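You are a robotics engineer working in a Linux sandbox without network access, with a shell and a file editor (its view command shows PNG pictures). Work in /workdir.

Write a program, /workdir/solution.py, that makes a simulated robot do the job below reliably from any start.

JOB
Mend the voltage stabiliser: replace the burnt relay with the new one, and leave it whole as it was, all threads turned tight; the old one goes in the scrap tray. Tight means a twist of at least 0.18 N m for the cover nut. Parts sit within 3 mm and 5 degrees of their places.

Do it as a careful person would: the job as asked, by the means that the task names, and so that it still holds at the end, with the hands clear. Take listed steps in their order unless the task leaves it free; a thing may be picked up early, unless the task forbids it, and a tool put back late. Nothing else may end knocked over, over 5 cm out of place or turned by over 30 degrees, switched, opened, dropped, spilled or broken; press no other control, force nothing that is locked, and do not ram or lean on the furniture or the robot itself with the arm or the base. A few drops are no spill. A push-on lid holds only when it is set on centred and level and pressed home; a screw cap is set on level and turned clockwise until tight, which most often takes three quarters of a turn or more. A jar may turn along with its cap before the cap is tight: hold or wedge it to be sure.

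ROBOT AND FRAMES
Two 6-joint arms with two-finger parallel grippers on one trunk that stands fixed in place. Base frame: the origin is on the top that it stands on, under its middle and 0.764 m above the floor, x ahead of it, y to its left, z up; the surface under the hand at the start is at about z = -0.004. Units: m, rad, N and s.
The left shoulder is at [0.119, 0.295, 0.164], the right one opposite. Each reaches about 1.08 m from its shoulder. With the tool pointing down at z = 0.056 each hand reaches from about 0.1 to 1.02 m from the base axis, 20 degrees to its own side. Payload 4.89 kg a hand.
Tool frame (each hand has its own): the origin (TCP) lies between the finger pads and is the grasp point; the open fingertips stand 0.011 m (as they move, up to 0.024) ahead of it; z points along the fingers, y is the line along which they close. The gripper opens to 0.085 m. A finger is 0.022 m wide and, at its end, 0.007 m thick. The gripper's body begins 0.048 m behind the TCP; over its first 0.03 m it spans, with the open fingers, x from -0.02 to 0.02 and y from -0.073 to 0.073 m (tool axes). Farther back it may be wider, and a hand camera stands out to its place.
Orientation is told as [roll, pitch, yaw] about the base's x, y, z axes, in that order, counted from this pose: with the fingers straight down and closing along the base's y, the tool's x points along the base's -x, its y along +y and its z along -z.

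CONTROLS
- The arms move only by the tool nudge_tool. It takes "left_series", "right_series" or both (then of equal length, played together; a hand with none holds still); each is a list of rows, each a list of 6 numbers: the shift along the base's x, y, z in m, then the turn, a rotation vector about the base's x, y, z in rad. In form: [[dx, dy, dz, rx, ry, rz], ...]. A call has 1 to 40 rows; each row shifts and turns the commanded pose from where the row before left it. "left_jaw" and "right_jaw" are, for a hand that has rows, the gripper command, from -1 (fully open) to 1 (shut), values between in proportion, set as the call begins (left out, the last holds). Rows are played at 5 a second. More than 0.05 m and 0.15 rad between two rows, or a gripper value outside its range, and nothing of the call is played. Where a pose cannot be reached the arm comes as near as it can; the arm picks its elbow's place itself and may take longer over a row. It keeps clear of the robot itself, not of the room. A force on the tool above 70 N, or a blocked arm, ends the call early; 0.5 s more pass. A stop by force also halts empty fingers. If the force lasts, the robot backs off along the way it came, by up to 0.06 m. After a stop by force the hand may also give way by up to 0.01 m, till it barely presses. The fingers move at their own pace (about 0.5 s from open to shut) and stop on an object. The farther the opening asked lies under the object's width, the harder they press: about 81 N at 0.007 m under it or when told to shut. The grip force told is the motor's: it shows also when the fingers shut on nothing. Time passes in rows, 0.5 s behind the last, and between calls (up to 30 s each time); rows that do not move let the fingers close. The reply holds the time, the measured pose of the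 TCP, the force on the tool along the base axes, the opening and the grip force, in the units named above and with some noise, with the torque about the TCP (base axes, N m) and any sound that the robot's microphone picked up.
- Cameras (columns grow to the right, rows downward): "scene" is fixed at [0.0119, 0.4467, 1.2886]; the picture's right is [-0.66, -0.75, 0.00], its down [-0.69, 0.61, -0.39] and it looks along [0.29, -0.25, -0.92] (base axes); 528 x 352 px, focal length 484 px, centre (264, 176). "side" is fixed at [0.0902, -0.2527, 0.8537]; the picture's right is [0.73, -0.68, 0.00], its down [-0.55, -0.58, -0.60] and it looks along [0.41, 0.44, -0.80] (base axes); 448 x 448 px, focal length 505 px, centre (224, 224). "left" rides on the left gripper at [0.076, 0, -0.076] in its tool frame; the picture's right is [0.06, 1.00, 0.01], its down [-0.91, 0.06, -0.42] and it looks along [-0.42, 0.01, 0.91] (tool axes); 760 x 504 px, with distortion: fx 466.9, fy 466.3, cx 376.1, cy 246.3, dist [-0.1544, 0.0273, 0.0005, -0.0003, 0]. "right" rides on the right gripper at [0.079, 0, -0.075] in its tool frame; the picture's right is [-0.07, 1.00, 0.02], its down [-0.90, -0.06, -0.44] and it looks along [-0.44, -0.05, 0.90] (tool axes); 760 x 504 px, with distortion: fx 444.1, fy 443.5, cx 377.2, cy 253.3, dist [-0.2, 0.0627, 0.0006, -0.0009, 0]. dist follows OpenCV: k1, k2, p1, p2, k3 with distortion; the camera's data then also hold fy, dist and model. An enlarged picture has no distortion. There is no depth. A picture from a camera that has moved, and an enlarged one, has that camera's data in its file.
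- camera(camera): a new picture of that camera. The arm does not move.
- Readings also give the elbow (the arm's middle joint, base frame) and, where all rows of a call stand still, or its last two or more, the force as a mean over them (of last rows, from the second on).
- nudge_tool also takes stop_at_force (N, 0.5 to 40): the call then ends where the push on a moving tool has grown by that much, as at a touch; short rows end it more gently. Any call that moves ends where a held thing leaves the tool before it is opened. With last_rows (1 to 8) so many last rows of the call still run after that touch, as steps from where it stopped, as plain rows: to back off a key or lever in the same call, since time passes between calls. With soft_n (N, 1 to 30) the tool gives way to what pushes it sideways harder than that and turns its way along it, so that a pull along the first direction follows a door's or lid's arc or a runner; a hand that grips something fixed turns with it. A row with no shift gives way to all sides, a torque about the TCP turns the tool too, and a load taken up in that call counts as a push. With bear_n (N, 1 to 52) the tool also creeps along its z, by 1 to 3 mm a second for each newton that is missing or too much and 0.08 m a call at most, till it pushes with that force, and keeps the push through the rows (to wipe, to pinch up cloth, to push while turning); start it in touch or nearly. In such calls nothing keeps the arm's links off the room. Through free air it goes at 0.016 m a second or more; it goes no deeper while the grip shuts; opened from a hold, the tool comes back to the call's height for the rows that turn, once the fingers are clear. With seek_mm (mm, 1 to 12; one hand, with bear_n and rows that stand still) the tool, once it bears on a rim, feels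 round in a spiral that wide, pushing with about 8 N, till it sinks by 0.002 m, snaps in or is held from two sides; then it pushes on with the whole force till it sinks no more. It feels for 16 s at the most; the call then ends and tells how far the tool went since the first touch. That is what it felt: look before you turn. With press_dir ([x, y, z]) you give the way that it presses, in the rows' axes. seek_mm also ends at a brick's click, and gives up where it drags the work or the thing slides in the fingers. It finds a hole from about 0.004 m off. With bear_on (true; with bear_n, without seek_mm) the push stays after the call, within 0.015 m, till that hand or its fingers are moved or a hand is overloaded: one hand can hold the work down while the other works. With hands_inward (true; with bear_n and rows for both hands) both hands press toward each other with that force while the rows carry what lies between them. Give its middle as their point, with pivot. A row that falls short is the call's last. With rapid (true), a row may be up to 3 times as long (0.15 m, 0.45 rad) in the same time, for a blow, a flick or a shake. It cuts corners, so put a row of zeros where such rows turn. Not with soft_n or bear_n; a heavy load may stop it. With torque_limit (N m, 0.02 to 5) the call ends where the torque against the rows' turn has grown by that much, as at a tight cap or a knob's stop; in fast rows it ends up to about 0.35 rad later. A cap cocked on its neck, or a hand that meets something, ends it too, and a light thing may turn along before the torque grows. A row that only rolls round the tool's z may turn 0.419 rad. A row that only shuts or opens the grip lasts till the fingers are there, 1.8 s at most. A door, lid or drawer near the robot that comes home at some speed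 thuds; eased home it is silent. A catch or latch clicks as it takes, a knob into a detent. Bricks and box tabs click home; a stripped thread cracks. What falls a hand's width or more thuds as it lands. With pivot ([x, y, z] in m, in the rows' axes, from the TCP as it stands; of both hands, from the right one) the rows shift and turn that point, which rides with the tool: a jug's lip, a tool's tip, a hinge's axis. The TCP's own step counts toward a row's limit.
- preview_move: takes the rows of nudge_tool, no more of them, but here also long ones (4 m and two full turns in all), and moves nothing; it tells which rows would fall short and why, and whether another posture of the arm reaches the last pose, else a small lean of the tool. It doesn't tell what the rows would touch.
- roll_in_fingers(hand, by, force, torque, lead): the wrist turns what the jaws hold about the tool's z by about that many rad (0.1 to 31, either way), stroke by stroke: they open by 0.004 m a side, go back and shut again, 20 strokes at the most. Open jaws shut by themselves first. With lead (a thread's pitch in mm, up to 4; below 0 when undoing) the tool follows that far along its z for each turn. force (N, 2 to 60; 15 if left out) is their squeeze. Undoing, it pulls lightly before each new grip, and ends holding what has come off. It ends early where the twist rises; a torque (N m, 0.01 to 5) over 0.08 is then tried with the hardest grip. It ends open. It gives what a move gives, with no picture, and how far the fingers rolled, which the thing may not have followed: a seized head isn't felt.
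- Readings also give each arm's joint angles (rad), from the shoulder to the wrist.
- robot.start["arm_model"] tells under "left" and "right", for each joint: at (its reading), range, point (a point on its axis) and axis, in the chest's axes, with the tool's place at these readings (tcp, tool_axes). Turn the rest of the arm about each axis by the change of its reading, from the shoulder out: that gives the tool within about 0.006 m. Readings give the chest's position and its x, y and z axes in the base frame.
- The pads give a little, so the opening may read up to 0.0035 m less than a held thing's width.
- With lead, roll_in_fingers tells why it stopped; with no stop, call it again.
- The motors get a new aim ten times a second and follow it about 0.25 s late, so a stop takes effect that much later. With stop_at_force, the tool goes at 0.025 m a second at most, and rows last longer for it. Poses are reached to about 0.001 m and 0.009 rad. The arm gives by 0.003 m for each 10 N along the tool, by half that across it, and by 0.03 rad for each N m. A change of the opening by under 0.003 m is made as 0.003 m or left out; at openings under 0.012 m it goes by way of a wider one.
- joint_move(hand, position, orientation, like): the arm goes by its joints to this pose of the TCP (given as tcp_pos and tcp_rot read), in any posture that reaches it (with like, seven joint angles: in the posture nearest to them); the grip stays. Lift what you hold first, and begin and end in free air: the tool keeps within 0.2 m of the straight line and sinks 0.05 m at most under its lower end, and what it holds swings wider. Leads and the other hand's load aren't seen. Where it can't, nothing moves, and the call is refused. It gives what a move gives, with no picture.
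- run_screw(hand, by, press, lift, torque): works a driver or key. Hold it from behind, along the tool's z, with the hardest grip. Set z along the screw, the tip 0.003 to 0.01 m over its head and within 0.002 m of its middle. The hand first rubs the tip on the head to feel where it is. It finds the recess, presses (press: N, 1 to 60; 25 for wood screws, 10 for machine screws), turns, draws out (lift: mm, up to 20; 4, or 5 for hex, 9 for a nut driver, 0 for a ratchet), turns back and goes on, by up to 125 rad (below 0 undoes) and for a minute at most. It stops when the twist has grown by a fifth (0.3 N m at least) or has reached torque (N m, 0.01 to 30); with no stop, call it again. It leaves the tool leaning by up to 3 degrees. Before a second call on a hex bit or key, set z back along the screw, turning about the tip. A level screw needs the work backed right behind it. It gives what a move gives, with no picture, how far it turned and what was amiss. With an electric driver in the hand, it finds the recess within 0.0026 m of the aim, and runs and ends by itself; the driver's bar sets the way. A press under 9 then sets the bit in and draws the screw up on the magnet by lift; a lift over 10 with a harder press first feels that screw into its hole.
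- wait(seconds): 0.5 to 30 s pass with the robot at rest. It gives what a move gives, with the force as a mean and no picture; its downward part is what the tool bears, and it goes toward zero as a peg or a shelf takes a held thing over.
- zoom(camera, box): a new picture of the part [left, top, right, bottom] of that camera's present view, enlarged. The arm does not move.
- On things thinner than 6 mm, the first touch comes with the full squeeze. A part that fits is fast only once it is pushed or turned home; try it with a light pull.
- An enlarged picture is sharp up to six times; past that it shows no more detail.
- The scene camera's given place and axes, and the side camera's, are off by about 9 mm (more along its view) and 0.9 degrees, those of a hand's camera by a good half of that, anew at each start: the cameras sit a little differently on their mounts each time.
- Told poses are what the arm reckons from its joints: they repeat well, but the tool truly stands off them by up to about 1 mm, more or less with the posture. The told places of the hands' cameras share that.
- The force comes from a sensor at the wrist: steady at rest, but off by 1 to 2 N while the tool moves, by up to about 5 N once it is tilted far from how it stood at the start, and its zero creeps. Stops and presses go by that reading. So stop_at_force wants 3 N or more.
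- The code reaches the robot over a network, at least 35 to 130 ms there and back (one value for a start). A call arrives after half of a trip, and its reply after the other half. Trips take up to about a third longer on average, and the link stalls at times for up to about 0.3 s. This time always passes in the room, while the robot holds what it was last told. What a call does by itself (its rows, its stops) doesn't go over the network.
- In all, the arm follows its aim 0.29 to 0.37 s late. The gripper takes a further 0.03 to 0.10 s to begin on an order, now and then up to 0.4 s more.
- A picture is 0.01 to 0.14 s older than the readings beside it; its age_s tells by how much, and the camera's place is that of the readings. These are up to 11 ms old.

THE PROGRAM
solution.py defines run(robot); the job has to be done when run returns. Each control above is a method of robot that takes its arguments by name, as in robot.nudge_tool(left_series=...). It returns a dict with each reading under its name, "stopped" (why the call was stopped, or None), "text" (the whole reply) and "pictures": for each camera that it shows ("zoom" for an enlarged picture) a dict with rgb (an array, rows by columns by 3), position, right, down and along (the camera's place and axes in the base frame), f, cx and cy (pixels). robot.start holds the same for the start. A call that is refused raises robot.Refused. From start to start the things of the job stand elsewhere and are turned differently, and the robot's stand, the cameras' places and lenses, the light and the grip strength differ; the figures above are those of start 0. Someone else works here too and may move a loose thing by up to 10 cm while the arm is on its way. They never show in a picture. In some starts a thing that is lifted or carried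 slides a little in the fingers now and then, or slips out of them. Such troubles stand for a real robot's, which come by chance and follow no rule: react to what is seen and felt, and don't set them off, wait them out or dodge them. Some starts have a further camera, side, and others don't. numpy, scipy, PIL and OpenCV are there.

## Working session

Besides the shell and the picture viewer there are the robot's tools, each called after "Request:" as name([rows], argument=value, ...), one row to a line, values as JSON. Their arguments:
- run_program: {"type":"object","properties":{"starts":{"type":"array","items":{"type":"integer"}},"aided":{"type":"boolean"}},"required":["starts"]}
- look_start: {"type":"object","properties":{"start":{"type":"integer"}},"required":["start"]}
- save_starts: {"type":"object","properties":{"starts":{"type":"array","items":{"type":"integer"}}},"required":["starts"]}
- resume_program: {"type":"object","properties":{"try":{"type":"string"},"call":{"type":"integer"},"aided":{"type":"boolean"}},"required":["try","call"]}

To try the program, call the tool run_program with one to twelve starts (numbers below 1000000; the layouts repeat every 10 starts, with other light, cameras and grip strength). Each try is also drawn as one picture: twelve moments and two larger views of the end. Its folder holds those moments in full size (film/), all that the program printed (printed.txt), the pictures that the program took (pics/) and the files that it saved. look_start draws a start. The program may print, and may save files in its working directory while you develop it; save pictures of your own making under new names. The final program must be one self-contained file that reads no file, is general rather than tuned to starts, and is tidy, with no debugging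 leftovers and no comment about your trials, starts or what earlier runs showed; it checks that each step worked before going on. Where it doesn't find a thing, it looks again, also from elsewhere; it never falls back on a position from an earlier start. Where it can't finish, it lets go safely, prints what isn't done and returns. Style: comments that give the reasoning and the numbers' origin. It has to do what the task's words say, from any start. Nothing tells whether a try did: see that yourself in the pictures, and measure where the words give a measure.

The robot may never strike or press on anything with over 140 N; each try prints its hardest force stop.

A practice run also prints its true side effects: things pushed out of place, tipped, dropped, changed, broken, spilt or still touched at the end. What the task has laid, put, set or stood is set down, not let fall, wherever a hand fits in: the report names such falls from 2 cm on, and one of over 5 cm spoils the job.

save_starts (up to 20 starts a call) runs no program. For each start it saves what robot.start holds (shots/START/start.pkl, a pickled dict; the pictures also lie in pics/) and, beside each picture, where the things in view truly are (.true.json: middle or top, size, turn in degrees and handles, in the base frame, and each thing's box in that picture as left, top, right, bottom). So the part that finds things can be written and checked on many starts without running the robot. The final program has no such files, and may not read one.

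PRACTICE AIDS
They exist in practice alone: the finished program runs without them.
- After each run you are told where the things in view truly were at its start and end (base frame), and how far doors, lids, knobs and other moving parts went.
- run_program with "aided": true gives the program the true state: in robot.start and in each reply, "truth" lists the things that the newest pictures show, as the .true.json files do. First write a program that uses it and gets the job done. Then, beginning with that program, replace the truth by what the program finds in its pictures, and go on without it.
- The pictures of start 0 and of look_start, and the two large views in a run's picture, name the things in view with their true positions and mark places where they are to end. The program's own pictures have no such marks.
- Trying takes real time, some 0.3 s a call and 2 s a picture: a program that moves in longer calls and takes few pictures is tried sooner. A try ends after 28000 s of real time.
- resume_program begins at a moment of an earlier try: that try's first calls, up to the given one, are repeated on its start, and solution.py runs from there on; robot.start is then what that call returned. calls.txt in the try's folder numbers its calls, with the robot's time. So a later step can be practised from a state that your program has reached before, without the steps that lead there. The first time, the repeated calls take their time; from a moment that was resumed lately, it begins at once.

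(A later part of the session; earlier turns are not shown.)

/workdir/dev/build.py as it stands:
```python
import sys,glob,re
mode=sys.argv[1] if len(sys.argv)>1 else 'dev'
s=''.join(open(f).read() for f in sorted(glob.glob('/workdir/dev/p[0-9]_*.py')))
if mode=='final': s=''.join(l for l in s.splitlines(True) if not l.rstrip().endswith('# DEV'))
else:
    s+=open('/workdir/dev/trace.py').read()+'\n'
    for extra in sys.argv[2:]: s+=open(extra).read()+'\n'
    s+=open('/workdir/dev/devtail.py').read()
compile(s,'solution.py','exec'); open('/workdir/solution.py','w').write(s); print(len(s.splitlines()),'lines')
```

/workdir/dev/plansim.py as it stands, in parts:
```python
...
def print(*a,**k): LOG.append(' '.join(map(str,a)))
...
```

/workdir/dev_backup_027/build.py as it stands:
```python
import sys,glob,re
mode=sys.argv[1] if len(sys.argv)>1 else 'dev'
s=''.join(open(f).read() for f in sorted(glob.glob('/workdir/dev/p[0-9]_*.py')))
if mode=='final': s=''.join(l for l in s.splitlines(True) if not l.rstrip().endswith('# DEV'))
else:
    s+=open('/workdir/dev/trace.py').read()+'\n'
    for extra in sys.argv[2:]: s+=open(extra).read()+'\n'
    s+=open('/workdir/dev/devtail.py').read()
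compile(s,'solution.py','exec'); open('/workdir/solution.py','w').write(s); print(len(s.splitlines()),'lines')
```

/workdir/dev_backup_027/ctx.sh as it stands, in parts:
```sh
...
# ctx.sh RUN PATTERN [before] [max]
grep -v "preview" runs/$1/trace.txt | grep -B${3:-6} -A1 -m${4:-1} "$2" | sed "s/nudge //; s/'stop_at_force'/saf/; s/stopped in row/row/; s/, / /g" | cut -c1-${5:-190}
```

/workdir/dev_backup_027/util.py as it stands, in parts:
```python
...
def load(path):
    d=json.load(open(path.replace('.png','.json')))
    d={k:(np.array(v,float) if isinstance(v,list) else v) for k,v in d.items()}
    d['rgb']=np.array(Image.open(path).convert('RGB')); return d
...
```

View /workdir/runs/040_start97/film.png

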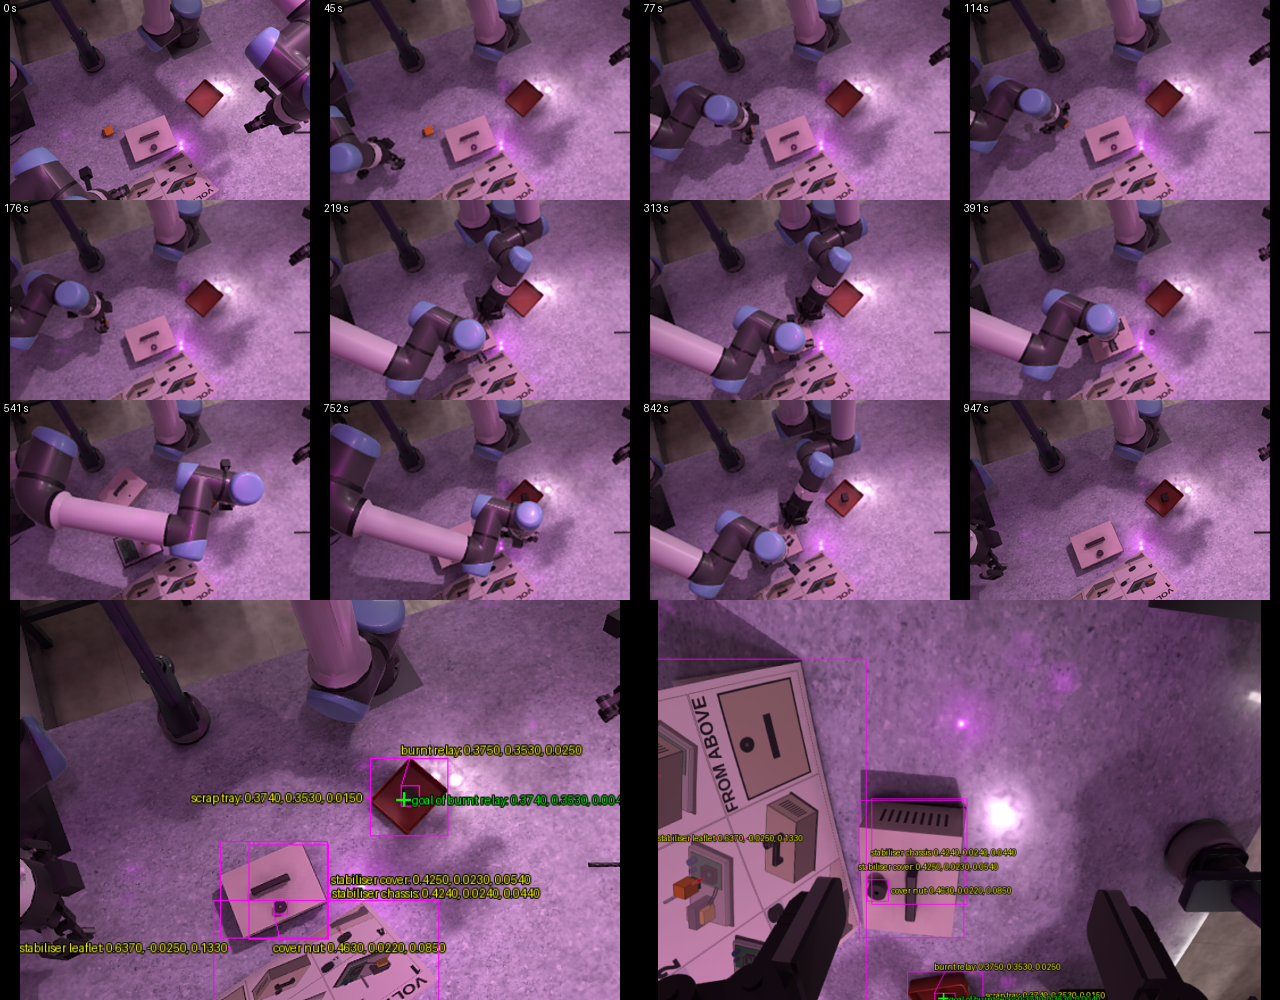

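```bash
cd /workdir && python - <<'E'
import pickle
L=pickle.load(open('runs/040_start97/log.pkl','rb'))
for r in L:
    if 430<r['clock']<570:
        c=[t for t in r.get('truth') or [] if 'chassis' in t['name']]
        print(r['n'], r['clock'], c and c[0]['centre'], r['right_tcp_pos'], r['left_tcp_pos'])
E
grep -v preview runs/040_start97/trace.txt | sed "s/nudge //; s/'stop_at_force'/saf/; s/stopped in row/row/; s/, / /g" | awk '{t=substr($2,2)+0} /^#/ && t>=525 && t<=560' | cut -c1-130
```

```text
#267 t525 r [0.4071 -0.0332 0.1061] [0.005 -0.522 1.494] F [-0.3 0.3 0.4] T [-0.03 -0.01 0.01] w 0.0505 0.1   
#268 t527 r [0.4071 -0.0332 0.1061] [0.005 -0.522 1.494] F [-0.5 0.6 0.4] T [-0.06 -0.04 0.0] w 0.0851 0.0 {'right_jaw': -1.0}  
#269 t532 r [0.4089 0.3304 0.2166] [-0.002 -0.098 2.834] F [-0.3 0.1 0.8] T [-0.01 -0.05 0.0] w 0.0851 0.2   
#272 t536 r [0.3578 0.3151 0.2177] [0.002 -0.098 1.431] F [0.0 0.4 0.3] T [-0.05 0.02 0.01] w 0.0851 0.0   
#275 t541 r [0.4147 0.3451 0.2182] [-0.002 0.253 -0.468] F [-0.2 0.4 1.1] T [-0.08 -0.07 0.01] w 0.0851 0.1   
#278 t546 r [0.4286 0.1309 0.19] [0.0 -0.1 -0.676] F [-0.1 1.2 0.0] T [-0.18 -0.01 -0.02] w 0.0851 0.1   
#281 t551 r [0.415 0.1201 0.1897] [0.001 -0.103 1.227] F [-0.2 1.0 0.2] T [-0.13 0.0 0.0] w 0.0851 0.0   
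#284 t556 r [0.43 0.1114 0.1899] [0.0 -0.1 3.128] F [0.0 0.5 0.5] T [-0.08 0.02 0.02] w 0.0851 0.0   Traceback (most recent call last):
  File "<stdin>", line 4, in <module>
KeyError: 'clock'
```

```bash
cd /workdir && python - <<'E'
import pickle
L=pickle.load(open('runs/040_start97/log.pkl','rb'))
for r in L:
    if 215<r['n']<300:
        c=[t for t in r.get('truth') or [] if 'chassis' in t['name']]
        print(r['n'], r['name'], c and c[0]['centre'])
E
grep -v preview runs/040_start97/trace.txt | sed "s/nudge //; s/'stop_at_force'/saf/; s/stopped in row/row/; s/, / /g" | awk '{t=substr($2,2)+0} /^#/ && t>=455 && t<=526' | cut -c1-150
```

```text
216 camera [0.428, 0.079, 0.044]
219 camera [0.428, 0.079, 0.044]
222 camera [0.428, 0.079, 0.044]
225 camera [0.428, 0.079, 0.044]
228 camera [0.428, 0.079, 0.044]
231 camera [0.428, 0.079, 0.044]
234 camera [0.428, 0.079, 0.044]
237 camera [0.428, 0.079, 0.044]
270 camera [0.424, 0.024, 0.044]
273 camera [0.424, 0.024, 0.044]
276 camera [0.424, 0.024, 0.044]
279 camera [0.424, 0.024, 0.044]
282 camera [0.424, 0.024, 0.044]
285 camera [0.424, 0.024, 0.044]
288 camera [0.424, 0.024, 0.044]
291 camera [0.424, 0.024, 0.044]
294 camera [0.424, 0.024, 0.044]
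297 camera [0.424, 0.024, 0.044]
#236 t456 r [0.4301 0.1303 0.1876] [-0.003 -0.1 -0.674] F [0.3 0.4 0.5] T [-0.05 0.03 -0.01] w 0.0851 0.1   
#239 t460 r [0.43 0.1303 0.1877] [-0.003 -0.1 -0.674] F [-0.3 0.6 0.6] T [-0.08 -0.05 -0.01] w 0.0851 0.1   
#240 t461 r [0.43 0.1303 0.1876] [-0.003 -0.1 -0.674] F [0.0 0.3 0.3] T [-0.04 0.0 -0.01] w 0.0505 0.0 {'right_jaw': -0.176}  
#241 t467 r [0.4093 0.0039 0.1022] [-0.002 -0.522 1.494] F [-0.5 0.6 0.5] T [-0.07 -0.04 0.02] w 0.0505 0.0   
#242 t468 r [0.4093 0.0039 0.1022] [-0.002 -0.522 1.494] F [-0.5 1.1 0.2] T [-0.12 -0.05 0.01] w 0.0505 0.0   
#243 t471 r [0.4095 0.0042 0.0475] [-0.002 -0.522 1.494] F [-0.5 1.0 0.0] T [-0.1 -0.05 -0.01] w 0.0505 0.1 {saf: 6}  
#244 t472 r [0.4095 0.004 0.0428] [0.0 -0.522 1.492] F [-0.3 0.7 1.2] T [-0.05 -0.04 -0.01] w 0.0505 0.1 {saf: 4} row 5 (right hand): TOUCH 
#245 t474 r [0.4097 0.0041 0.0426] [0.002 -0.522 1.494] F [-2.0 -4.2 13.3] T [-0.17 0.11 0.08] w 0.0509 2.4   
#246 t476 r [0.4104 0.0037 0.0429] [0.002 -0.524 1.492] F [-6.2 -9.7 28.9] T [-0.26 0.23 0.12] w 0.049 8.3   
#248 t478 l [0.4503 0.5804 0.3596] [-0.003 -0.002 -0.002] F [-0.5 -0.1 0.0] T [-0.01 -0.07 0.0] w 0.0 31.3   OTHER [-5.6 -8.1 27.6]
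#249 t480 l [0.4501 0.5804 0.3598] [-0.003 -0.002 -0.002] F [-0.2 -0.1 0.0] T [0.0 -0.02 -0.01] w 0.0498 0.1 {'left_jaw': -0.166}  OTHER [-5.4 -8.6 28
#250 t485 l [0.4123 0.0427 0.2117] [0.002 -0.368 -1.648] F [0.0 1.0 0.0] T [-0.13 0.02 0.04] w 0.0498 0.1   OTHER [-5.4 -8.8 28.2]
#251 t492 l [0.412 0.0423 0.0632] [0.002 -0.368 -1.648] F [-0.1 0.4 0.3] T [-0.04 0.0 0.05] w 0.0498 0.1 {saf: 6}  OTHER [-5.0 -8.3 27.8]
#252 t494 l [0.4115 0.0425 0.0634] [-0.002 -0.37 -1.648] F [-4.8 -0.8 3.6] T [0.01 0.11 0.05] w 0.0315 41.7 {'left_jaw': 1.0}  OTHER [-4.8 -7.2 26.6]
#253 t495 r [0.4106 0.0039 0.0429] [0.002 -0.524 1.492] F [-4.7 -9.3 31.7] T [-0.29 0.26 0.04] w 0.0498 8.6   OTHER [-4.2 -0.9 2.9]
#254 t501 l [0.4124 0.0428 0.0913] [0.0 -0.369 -1.648] F [-0.3 0.4 -0.9] T [-0.09 -0.01 0.02] w 0.0315 41.4  heard: pop OTHER [-5.2 -6.4 32.9]
#255 t502 r [0.4078 -0.0074 0.0554] [0.005 -0.522 1.494] F [-0.7 0.8 0.3] T [-0.08 -0.07 -0.03] w 0.0505 0.0  row 4 (right hand): the held thing left 
#256 t505 r [0.407 -0.0333 0.1061] [0.005 -0.52 1.494] F [-0.6 0.6 0.1] T [-0.03 -0.05 -0.02] w 0.0505 0.0   
#257 t507 l [0.4122 0.0426 0.121] [0.0 -0.369 -1.648] F [0.1 0.3 -0.7] T [-0.07 0.03 0.02] w 0.0315 41.6   
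#259 t511 l [0.3756 0.3562 0.077] [0.003 -0.37 -1.82] F [-0.3 0.4 0.4] T [-0.03 -0.04 0.07] w 0.0315 41.4   
#260 t513 l [0.3759 0.3565 0.0518] [0.003 -0.37 -1.82] F [-0.1 0.3 0.1] T [-0.03 0.01 0.05] w 0.0315 41.7 {saf: 6}  
#261 t515 l [0.3764 0.3566 0.0456] [0.002 -0.372 -1.82] F [-0.2 -0.1 1.1] T [0.05 -0.05 0.07] w 0.0315 41.2 {saf: 4} row 6 (left hand): TOUCH 
#262 t516 l [0.3763 0.3566 0.0456] [0.003 -0.37 -1.821] F [-0.3 -0.1 0.5] T [0.02 -0.03 0.06] w 0.049 0.0 {'left_jaw': -0.165}  
#263 t518 l [0.3798 0.3723 0.087] [0.002 -0.37 -1.821] F [-0.3 0.0 -0.5] T [-0.03 -0.03 0.04] w 0.0498 0.0   
#265 t523 l [0.4504 0.5793 0.3602] [-0.009 -0.002 -0.003] F [-0.6 -0.1 0.1] T [0.01 -0.07 -0.02] w 0.0498 0.1   
#267 t525 r [0.4071 -0.0332 0.1061] [0.005 -0.522 1.494] F [-0.3 0.3 0.4] T [-0.03 -0.01 0.01] w 0.0505 0.1   
```

```bash
cd /workdir && sed -n '254,270p' runs/040_start97/calls.txt && cat > solution.py <<'E'
def run(robot):
    r = robot.camera(camera="scene")
    print([(t["name"], t["centre"], t["yaw"]) for t in r["truth"] if "chassis" in t["name"]])
E
```

```text
254 501.1 s nudge_tool
255 502.4 s nudge_tool
256 504.9 s nudge_tool
257 506.7 s nudge_tool
258 507.1 s preview_move
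259 510.8 s nudge_tool
260 512.9 s nudge_tool
261 514.7 s nudge_tool
262 516.3 s nudge_tool
263 518.5 s nudge_tool
264 518.8 s preview_move
265 523.4 s nudge_tool
266 523.7 s preview_move
267 525.1 s nudge_tool
268 526.9 s nudge_tool
269 531.5 s nudge_tool
270 531.6 s camera
```

Request:
resume_program(try="040_start97", call=268, aided=true)

```text
start 97: the program ran to its end; ended at 527 s after 1 calls; force stops 0; side effects: none; picture: runs/041_start97/film.png
truly, at the start (base frame, m): stabiliser chassis middle [0.428, 0.08, 0.044], turned -94.0 degrees; stabiliser cover middle [0.428, 0.08, 0.054], turned -94.0 degrees; new relay middle [0.321, -0.063, 0.013], turned -92.0 degrees; cover nut middle [0.467, 0.077, 0.087], turned 11.0 degrees; scrap top [0.373, 0.353, 0.004], turned -70.0 degrees; stabiliser leaflet middle [0.637, -0.025, 0.133], turned -84.0 degrees; scrap tray middle [0.373, 0.353, 0.015], turned -70.0 degrees
truly, at the end (base frame, m): stabiliser chassis middle [0.427, 0.081, 0.044], turned -94.0 degrees; stabiliser cover middle [0.206, 0.063, 0.048], turned -65.0 degrees; new relay middle [0.279, -0.06, 0.021], turned -61.0 degrees; cover nut middle [0.476, 0.241, 0.008], turned 78.0 degrees; burnt relay middle [0.375, 0.353, 0.025], turned -104.0 degrees; scrap top [0.374, 0.353, 0.004], turned -70.0 degrees; stabiliser leaflet middle [0.637, -0.025, 0.133], turned -84.0 degrees; scrap tray middle [0.374, 0.353, 0.015], turned -70.0 degrees
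[('stabiliser chassis', [0.427, 0.081, 0.044], -94.0)]
```

Request:
resume_program(try="040_start97", call=269, aided=true)

```text
start 97: the program ran to its end; ended at 532 s after 1 calls; force stops 0; side effects: none; picture: runs/042_start97/film.png
truly, at the start (base frame, m): stabiliser chassis middle [0.428, 0.08, 0.044], turned -94.0 degrees; stabiliser cover middle [0.428, 0.08, 0.054], turned -94.0 degrees; new relay middle [0.321, -0.063, 0.013], turned -92.0 degrees; cover nut middle [0.467, 0.077, 0.087], turned 11.0 degrees; scrap top [0.373, 0.353, 0.004], turned -70.0 degrees; stabiliser leaflet middle [0.637, -0.025, 0.133], turned -84.0 degrees; scrap tray middle [0.373, 0.353, 0.015], turned -70.0 degrees
truly, at the end (base frame, m): stabiliser chassis middle [0.424, 0.024, 0.044], turned -93.0 degrees; stabiliser cover middle [0.206, 0.063, 0.048], turned -65.0 degrees; new relay middle [0.279, -0.06, 0.021], turned -61.0 degrees; cover nut middle [0.476, 0.241, 0.008], turned 78.0 degrees; burnt relay middle [0.375, 0.353, 0.025], turned -104.0 degrees; scrap top [0.374, 0.353, 0.004], turned -70.0 degrees; scrap tray middle [0.374, 0.353, 0.015], turned -70.0 degrees; stabiliser leaflet middle [0.637, -0.025, 0.133], turned -84.0 degrees
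[('stabiliser chassis', [0.424, 0.024, 0.044], -93.0)]
```

```bash
cd /workdir && cat dev/p5_room.py
```

```text
# ------------------------------------------------- keeping clear of things

def finger_boxes(width):
    """Tip, pad, knuckle and link of each finger: their corners in tool axes."""
    half, tip = width / 2, tip_length(width)
    return [box(*ranges) * (1, side, 1) for side in (1, -1) for ranges in (
        ((-0.011, 0.011), (half, half + 0.008), (tip - 0.02, tip)),
        ((-0.011, 0.011), (half, half + 0.014), (tip - 0.04, tip - 0.018)),
        ((-0.02, 0.02), (half, half + 0.031), (tip - 0.058, tip - 0.038)),
        ((-0.02, 0.02), (0, max(0.062, half + 0.031)), (-0.1, tip - 0.058)))]


@functools.cache
def hand_shape(millimetres):
    """The hand at this opening. Its round body, the camera and the block opposite have 6 mm to spare."""
    return solid(3, disc(0, 0, 44, (-300, -80), 8), box((0, 110), (-26, 26), (-130, -79)),
                 box((-62, 0), (-22, 22), (-128, -79)), *[1000 * part for part in finger_boxes(millimetres / 1000)])


@functools.cache
def tube(radius, overhang, length):
    return solid(8, disc(0, 0, radius, (-overhang, length + overhang), 8))


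def bulk(arm, frame, width):
    """The whole arm as things, from its foot to its hand."""
    (middle, across, _), span = arm.wrist(frame[:3, 3], frame[:3, 2]), arm.span(frame)
    (upper, lower), length = arm.links, np.linalg.norm(span)
    angle = np.arccos(min((upper ** 2 + length ** 2 - lower ** 2) / (2 * upper * length), 1))
    elbow = rot(-angle * across) @ span * upper / length
    to_upper_arm, to_forearm, to_wrist = np.outer(arm.offsets, across)
    joints = [-arm.base[2] * Z, 0 * Z, to_upper_arm, elbow + to_upper_arm, elbow + to_forearm,
              span + to_forearm, span + to_wrist, middle - arm.base]
    sizes = (75, 0), (60, 68), (56, 0), (60, 68), (42, 0), (42, 58), (42, 58)  # radius and overhang of each link, mm
    things = []
    for (start, end), size in zip(itertools.pairwise(joints), sizes):
        axes = rot(unit(np.cross(Z, end - start)) * np.arccos(unit(end - start)[2]))
        shape = tube(*size, round(1000 * np.linalg.norm(end - start)))
        things.append(Thing("arm", shape, pose(arm.base + start, axes)))
    return things + [Thing("hand", hand_shape(round(1000 * width)), frame)]


# The post between the arms, and a fence just outside their feet: the room's walls may stand that near.
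FIXTURES = [Thing("post", solid(8, disc(20, 0, 30, (0, 900), 8), disc(20, 0, 60, (0, 80), 8)), np.eye(4))]
FENCE = np.array([[-0.5, -0.58], [0.85, 0.85]])
MARGIN = 0.02  # from things, on the way; the steps of a way are 0.03 m, so nothing fits in between
SQUEEZE = -0.003  # the last resort near a goal: half of what the shapes have to spare
HOME = {"left": hand_pose((0.45, 0.58, 0.36), 0), "right": hand_pose((0.36, -0.2, 0.36), np.pi / 2)}


def way_out(frame):
    """As straight up as the fingers can go while something lies between them."""
    return unit(Z - frame[2, 1] * frame[:3, 1])


class Mover:
    """Takes the arms from place to place, clear of each other and of all that has been found."""

    def __init__(self, robot):
        self.robot, self.readings = robot, dict(robot.start)
        self.left, self.right = (Arm(robot, side, self.readings) for side in ("left", "right"))
        self.table, self.things = 0.0, []

    def besides(self, *these):
        return [thing for thing in self.things if thing not in these]

    def other_than(self, arm):
        return self.left if arm is self.right else self.right

    def obstacles(self, arm, *spared):
        other = self.other_than(arm)
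        return self.besides(arm.load, *spared) + FIXTURES + bulk(other, other.pose, other.width)

    def is_clear(self, arm, frame, width, obstacles, margin, floor=0.012, from_itself=0.005):
        """Whether the arm and its load keep the margin from the obstacles, and this height over the table."""
        if not arm.can_take(frame):
            return False
        parts = bulk(arm, frame, width)
        hand = parts[-1:] + ([arm.load.at(frame @ arm.grip)] if arm.load else [])
        moving = hand + parts[2:-1]
        corners = np.concatenate([part.corners for part in moving])
        return (corners[:, 2].min() > self.table + floor
                and ((FENCE[0] < corners[:, :2]) & (corners[:, :2] < FENCE[1])).all()
                and all(part.gap(other) > margin for part in moving for other in obstacles)
                and all(part.gap(link) > from_itself for part in hand for link in parts[:5]))

    def room_at(self, arm, frame, width, direction, least=0.0):
        """How far from the pose, in that direction, the arm has room to travel; infinity if it hasn't within 0.3 m."""
        obstacles = self.obstacles(arm)
        return next((distance for distance in np.arange(least, 0.3, 0.015)
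                     if self.is_clear(arm, shifted(frame, distance * direction), width, obstacles, MARGIN)), np.inf)

    def route(self, arm, stops, width):
        """The straight way, raised only as far as things need it: what slips from the fingers then falls least."""
        straight, first = [arm.aim] + arm.way(stops, 0.03), self.room_at(arm, arm.aim, width, Z)
        lifts = [first if first < 0.1 else 0.0]  # however cramped it stands now, the arm may leave
        for frame in straight[1:]:
            lifts.append(self.room_at(arm, frame, width, Z))
            if lifts[-1] == np.inf:
                return None
        lifts = ndimage.grey_closing(ndimage.maximum_filter(lifts, 3), 5)
        way = [shifted(frame, lift * Z) for frame, lift in zip(straight, lifts)] + stops[-1:]
        # Higher isn't always clearer, as under the other arm; so the smoothed way is checked once more.
        obstacles = self.obstacles(arm)
        clear = (self.is_clear(arm, frame, width, obstacles, MARGIN / 2) for frame in arm.way(way, 0.03))
        return way if any(clear) and all(clear) else None  # all that follow the first clear pose

    def detours(self, arm, goal, width):
        """Stops on the way to try: none, then beside the worst of it, as the post or the other arm, then at home."""
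        yield []
        straight = arm.way([goal], 0.03)
        lifts = [self.room_at(arm, frame, width, Z) for frame in straight]
        worst = [frame for frame, lift in zip(straight, lifts) if lift == max(lifts)]
        for distance, direction in itertools.product((0.04, 0.08, 0.14), COMPASS):
            stop = shifted(worst[len(worst) // 2], distance * direction)
            if self.is_clear(arm, stop, width, self.obstacles(arm), MARGIN):
                yield [stop]
        yield [HOME[arm.side]]

    def travel(self, arm, goal, width=None, then=()):
        """Goes to the goal, if a clear way leads there and the arm can go on to the poses then."""
        width = arm.width if width is None else width
        if not self.is_clear(arm, goal, width, self.obstacles(arm), MARGIN):
            return False
        for stops in self.detours(arm, goal, width):
            way = self.route(arm, [*stops, goal], width)
            if way and arm.reaches([*way[:-1:1 + len(way) // 8], goal, *then]):
                if abs(width - arm.width) > 0.002:
                    arm.go(way[0])
                    arm.set_width(width)
                arm.go(*way)
                if np.linalg.norm((arm.pose - goal)[:3, 3]) > 0.008:
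                    raise Trouble(f"the {arm.side} hand fell short of its goal")
                return True
        return False

    def entrance(self, arm, goal, width, obstacles, spared, margin, floor):
        """The nearest pose over the goal that the arm may travel to, if it has room all the way down; or None.
        On that last stretch it may come near the spared things."""
        shunned = [thing for thing in obstacles if thing not in spared]
        for height in np.arange(0, 0.3, 0.015):
            frame = shifted(goal, height * way_out(goal))
            # The robot halts a hand that comes within 16 mm of its own shoulder.
            if not self.is_clear(arm, frame, width, shunned, margin, floor, 0.005 + 1.4 * margin):
                return None
            if height > 0.025 and self.is_clear(arm, frame, width, obstacles, MARGIN):
                return frame
        return None

    def approach(self, arm, goals, width, spared, margins=(0.012, 0.002, SQUEEZE), floor=0.001):
        """Takes the hand to just over the first of the goals that has room and can be reached; returns that goal.
        The width of the fingers' opening may be given as a function of the goal."""
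        obstacles, opening = self.obstacles(arm), width if callable(width) else lambda _: width
        for margin, choice in zip(margins, itertools.tee(goals, len(margins))):
            entrances = ((goal, self.entrance(arm, goal, opening(goal), obstacles, spared, margin, floor))
                         for goal in choice)
            for goal, over in itertools.islice((pair for pair in entrances if pair[1] is not None), 12):
                if self.travel(arm, over, opening(goal), then=[goal]):
                    return goal
        raise NoRoom(f"the {arm.side} hand has no room to get there")

    def get_clear(self, arm):
        if not self.is_clear(arm, arm.aim, arm.width, self.obstacles(arm), MARGIN / 2):
            self.withdraw(arm)

    def gets_home(self, arm):
        self.get_clear(arm)
        return np.linalg.norm(arm.aim - HOME[arm.side]) < 0.05 or self.travel(arm, HOME[arm.side])

    def park(self, arm):
        """Takes the arm out of the way. Where the other arm bars its way, that one goes first."""
        if not (self.gets_home(arm) or self.gets_home(self.other_than(arm)) and self.gets_home(arm)):
            raise Trouble(f"the {arm.side} arm has no way out")

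    def nearest_room(self, arm, directions, least):
        """The nearest pose in these directions from which the arm may travel on, or None."""
        distances = [self.room_at(arm, arm.aim, arm.width, direction, least) for direction in directions]
        return shifted(arm.aim, min(distances) * directions[np.argmin(distances)]) if min(distances) < np.inf else None

    def withdraw(self, arm, direction=None):
        """Backs the hand out of close quarters by the shorter way, slowly enough for the robot's own force stop."""
        ways = [direction] if direction is not None else [way_out(arm.aim)] + ([] if arm.load else [-arm.aim[:3, 2]])
        goal = self.nearest_room(arm, ways, 0.03)
        arm.go(shifted(arm.aim, 0.03 * ways[0]) if goal is None else goal, step=0.01)  # no grip is deeper than 0.03 m
        if goal is None and (goal := self.nearest_room(arm, unit(COMPASS + Z / 2), 0)) is not None:
            arm.feel(goal, force=6, step=0.005)
```

```bash
cd /workdir && python dev/build.py final && cmp solution.py tmp/final_v1.py && cat dev/p6_eyes.py && cat dev/lab.py | head -60
```

```text
1734 lines


# ----------------------------------------------------------- finding things

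TABLE_AREA = np.array([[0.1, -0.45], [0.72, 0.56]])  # what the survey sees and the arms reach
SURE = 0.45  # share of a shape's edges that must be there; true fits reach 0.55 to 0.85
# Changes to a stance of the camera that has no room or no view, the least first: distance, turn and lean.
DODGES = sorted(itertools.product((1, 1.3, 1.7, 2.2), np.arange(-3, 3, 0.5), (0, -0.35, 0.3, 0.55)),
                key=lambda dodge: np.abs(dodge) @ (4, 1, 2))


class Finder(Mover):
    """Finds things with the right hand's camera."""

    def __init__(self, robot):
        super().__init__(robot)
        self.correction, self.mount = np.eye(4), None

    def snapshot(self):
        arm = self.right
        picture = self.robot.camera(camera="right")["pictures"]["right"]
        view = View(picture, self.correction, [apply(arm.pose, part) for part in finger_boxes(arm.width)])
        self.mount = inv(arm.pose) @ view.frame
        return view

    def survey(self, backward=False):
        """Seven overlapping pictures of the whole table, from above all that stands on it."""
        ends, yaw = ((-0.22, 0.26), -np.pi / 2) if backward else ((0.2, -0.34), np.pi / 2)
        views = [self.snapshot() for y in np.linspace(*ends, 7)
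                 if self.travel(self.right, hand_pose((0.42, y, 0.38), yaw), OPEN)]
        if len(views) < 4:
            raise NotSeen("the table couldn't be looked over")
        return views

    def look_from(self, point, distance, yaw, lean, screens, views):
        """A new view with the point a little above its middle, clear of the fingers; None if there is no such view."""
        frame = hand_pose(point, yaw, lean)
        camera = frame @ self.mount
        eye = point - distance * unit(camera[:3, 2] - 0.12 * camera[:3, 1])
        if (any(np.linalg.norm(eye - view.place) < 0.06 for view in views)
                or any(thing.shape.hides(thing.local([point]), thing.local(eye))[0] for thing in screens)):
            return None
        return self.snapshot() if self.travel(self.right, shifted(frame, eye - camera[:3, 3]), OPEN) else None

    def look_at(self, point, stances, spared=()):
        """Pictures from about these stances: distance, turn from the arm's own side, and lean."""
        outward = heading(point - self.right.base) + 0.25
        screens = [thing for thing in self.obstacles(self.right, *spared)
                   if thing.shape.radius > 0.05 and thing.distance([point])[0] > 0]
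        views = []
        for distance, turn, lean in stances[::1 if self.right.roll(self.right.aim) > 0 else -1]:
            tries = (self.look_from(point, distance * farther, outward + turn + aside, lean + flatter, screens, views)
                     for farther, aside, flatter in DODGES)
            views += itertools.islice(filter(None, tries), 1)
        if len(views) < 2:
            raise NotSeen("the camera couldn't get a view")
        return views

    def look_round(self, thing, distance=None):
        distance = distance or 0.15 + 0.6 * thing.shape.radius
        return self.look_at(thing.mark, [(distance, turn, 0.1) for turn in (-1.9, 0, 1.9)], [thing])

    def calibrate_at(self, spot, survey):
        """The camera sits some 5 mm and 0.5 degrees off its told place, and the fits allow only 0.6 mm."""
        stances = [(0.19, -2.3, -0.1), (0.22, -1.3, 0.1), (0.18, -0.4, -0.35),
                   (0.26, 0.5, -0.3), (0.18, 1.1, 0.15), (0.2, 2.2, 0.1)]
        self.table = calibrate(survey[::2] + self.look_at(spot, stances), self.table)

    def likeliest(self, thing, views, area):
        """The thing's likeliest pose within the area, be it on the table or on something else."""
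        guesses = [search(thing, views, area, self.table, freedom, self.besides(thing))
                   for freedom in (SLIDING, FREE) if views]
        best = max(guesses, key=lambda guess: guess.evidence, default=None)
        print("   searched", thing.name, best and "%.2f %.0f %s" % (best.share, best.evidence, check(best)))  # DEV
        if best is None or best.evidence <= 0:
            raise NotSeen(f"nothing there looks like the {thing.name}")
        return best.frame

    def refit(self, thing, views):
        """Takes over the thing's pose from these pictures, if it is plainly at or near its last place."""
        others = self.besides(thing)
        found = settled(best_fit([thing], views, self.table, FREE, others), views, self.table, others)
        print("   refit", thing.name, "%.2f %.0f" % (found.share, found.evidence), check(found))  # DEV
        # A faint outline, as of the dark relay in the tray, will do just where it was expected.
        if found.evidence > 5 and (found.share > SURE or np.abs(found.corners - thing.corners).max() < 0.004):
            thing.frame = found.frame
            return True
        return False

    def locate(self, thing):
        """Looks where the thing was; if it has gone, round that place, then over the whole table from both ends."""
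        last_seen, views = thing.frame, []
        nearby = np.clip(thing.mark[:2] + [[-0.15], [0.15]], *TABLE_AREA)
        for guess in (lambda: last_seen,
                      lambda: self.likeliest(thing, views, nearby),
                      lambda: self.likeliest(thing, self.look_round(thing, 0.33), nearby),
                      lambda: self.likeliest(thing, self.survey(), TABLE_AREA),
                      lambda: self.likeliest(thing, self.survey(backward=True), TABLE_AREA)):
            with contextlib.suppress(NotSeen):
                thing.frame = guess()
                views = self.look_round(thing)
                if self.refit(thing, views):
                    return views
            thing.frame = last_seen
        raise NotSeen(f"the {thing.name} wasn't found")

    def glance(self, thing):
        """A last look from just above: someone may have moved the thing while the arm was on its way."""
        found = fit(thing, [self.snapshot()], SLIDING, self.besides(thing))
        print("   glance", thing.name, "%.2f %.0f" % (found.share, found.evidence), check(found))  # DEV
        if found.evidence < -2 or np.linalg.norm(found.mark - thing.mark) > 0.003:
            raise Trouble(f"the {thing.name} is no longer where it was")

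    def check_grip(self):
        """What is carried may slide between the pads. One picture shows that only across its line of sight."""
        arm, view = self.right, self.snapshot()
        across = unit(np.cross(arm.load.mark - view.place, arm.pose[:3, 1]))
        found = fit(arm.load, [view], np.array([[*across, 0, 0, 0, 0]]))
        print("   grip", arm.load.name, "%.2f %.0f moved %.1f" % (found.share, found.evidence, 1000 * (found.mark - arm.load.mark) @ across), "was", check(arm.load))  # DEV
        if found.share < SURE / 2 or np.linalg.norm(found.mark - arm.load.mark) > 0.002:  # the fingers hide much
            raise Trouble(f"the {arm.load.name} slid in the fingers")

    def find_tray(self, views, area, others):
        outline, likeness = rough_search(Thing("tray", TRAY_OUTLINE), views, area, self.table, SLIDING, others)[0]
        print("   tray %.2f" % likeness, check(outline))  # DEV
        if likeness < 0.4:
            raise NotSeen("the scrap tray wasn't found")
        return outline.frame
import sys,os,glob,json,pickle,time
sys.path.insert(0,'/workdir/dev')
from util import load
for _f in sorted(glob.glob('/workdir/dev/p[0-9]_*.py')): exec(compile(open(_f).read(),_f,'exec'))
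np.set_printoptions(suppress=True,linewidth=200,precision=2)
def shots(run,cam='right',zoom=False):
    """(picture, reply) of a run, in order"""
    log=pickle.load(open(run+'/log.pkl','rb'))
    files=[f for f in sorted(glob.glob(run+'/pics/*.png'))][-len(log):]
    out=[]
    for f,l in zip(files,log):
        kind=f.split('_')[-1][:-4]; assert kind==(l['kw']['camera'] if l['name']=='camera' else 'zoom'),(f,l['kw'])
        if l['kw']['camera']==cam and (zoom or kind!='zoom'):
            l['file']=f; l['T']={t['name']:t for t in l.get('truth') or []}; out.append((load(f),l))
    return out
def tool(l,side='right'):
    return pose(l[side+'_tcp_pos'],Rotation.from_euler('xyz',l[side+'_tcp_rot']).as_matrix()@np.diag([-1.,1,-1]))
def truth_frame(t):
    return level(*t['centre'][:2],t['foot_top_z'][0],np.radians(t['yaw']))
def overlay(view,things,k=1,crop=None,size=None,gain=1.0):
    im=cv2.resize(view.rgb,None,fx=k,fy=k,interpolation=cv2.INTER_CUBIC); im=np.clip(im*gain,0,255).astype(np.uint8)
    cs,_=cv2.findContours(cv2.resize(view.valid,None,fx=k,fy=k),cv2.RETR_LIST,cv2.CHAIN_APPROX_NONE); cv2.drawContours(im,cs,-1,(0,120,255),1)
    for t in things:
        px,o,c,sh=(a[0] for a in drawn_edges(view,t.shape.samples,t.frame[None],t.scale)); P=t.world(t.shape.samples[:,0])
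        for u in things: sh&=~u.shape.hides(u.local(P),u.local(view.place))
        for p in px[sh]: cv2.circle(im,tuple(int(round(x)) for x in (p+0.5)*k-0.5),1,(0,255,0),-1)
    if crop is not None:
        p=view.project(crop.corners)*k; c=(p.min(0)+p.max(0))/2; h=np.ptp(p,axis=0).max()*0.7
        im=cv2.warpAffine(im,np.array([[1,0,h-c[0]],[0,1,h-c[1]]])*size/2/h,(size,size),flags=cv2.INTER_AREA)
    return im
def grid(ims,cols,out='/workdir/tmp/m.png',scale=1):
    h=max(i.shape[0] for i in ims); w=max(i.shape[1] for i in ims); W=np.zeros((h*-(-len(ims)//cols),w*cols,3),np.uint8)
    for k,i in enumerate(ims): W[k//cols*h:k//cols*h+i.shape[0],k%cols*w:k%cols*w+i.shape[1]]=i
    cv2.imwrite(out,cv2.resize(W,None,fx=scale,fy=scale,interpolation=cv2.INTER_AREA)[...,::-1])
def measure(parts,frame,scale,views,spacing=1.0,reaches=(0.004,0.003,0.002,0.0015,0.001,0.0007),only=None):
    """fit each part's bounds"""
    parts=[(c.copy(),col) for c,col in parts]
    for reach in reaches:
        whole=Thing('w',Shape(2,*parts),frame,scale)
        for i,(c,col) in enumerate(parts):
            if only and i not in only: continue
            t=Thing('p',Shape(spacing,(c,col)),frame,scale)
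            f=[e for v in views if (e:=edges_found(v,t,[whole],reach))]
            if not f: continue
            P,N,m,w,ps,_=(np.concatenate(x) for x in zip(*f)); lo,hi=c.min(0),c.max(0); fr=(t.local(P)*1000-lo)/(hi-lo); n=N@frame[:3,:3]
            thin=hi[2]-lo[2]<0.2
            if thin: fr[:,2]=0.5
            J=np.c_[n*(1-fr),n*fr]; d=np.zeros(6)
            for wd in np.linspace(.6,.2,5)*reach:
                W=w**2/(1+((m+J@d)/wd)**2); d=-np.linalg.solve((J.T*W)@J+0.3*np.eye(6),(J.T*W)@m)
            d=d*1000/scale; parts[i]=(lo+d[:3]+(c-lo)/(hi-lo)*(hi+d[3:]-lo-d[:3]),col)
    return parts
def bounds(parts):
    for c,_ in parts: print('  ',np.c_[c.min(0),c.max(0)].round(1).ravel(),'mid',((c.min(0)+c.max(0))/2).round(2)[:2])
def perr(t,tr):
    c=t.corners; lo,hi=t.shape.corners.min(0),t.shape.corners.max(0)
    if t.shape is CHASSIS: lo[2]=0
    return (t.world((lo+hi)/2)-tr['centre'])*1000
def yawerr(a,b,per=360): return (np.degrees(a)-b+per/2)%per-per/2
def dataset(s):
```

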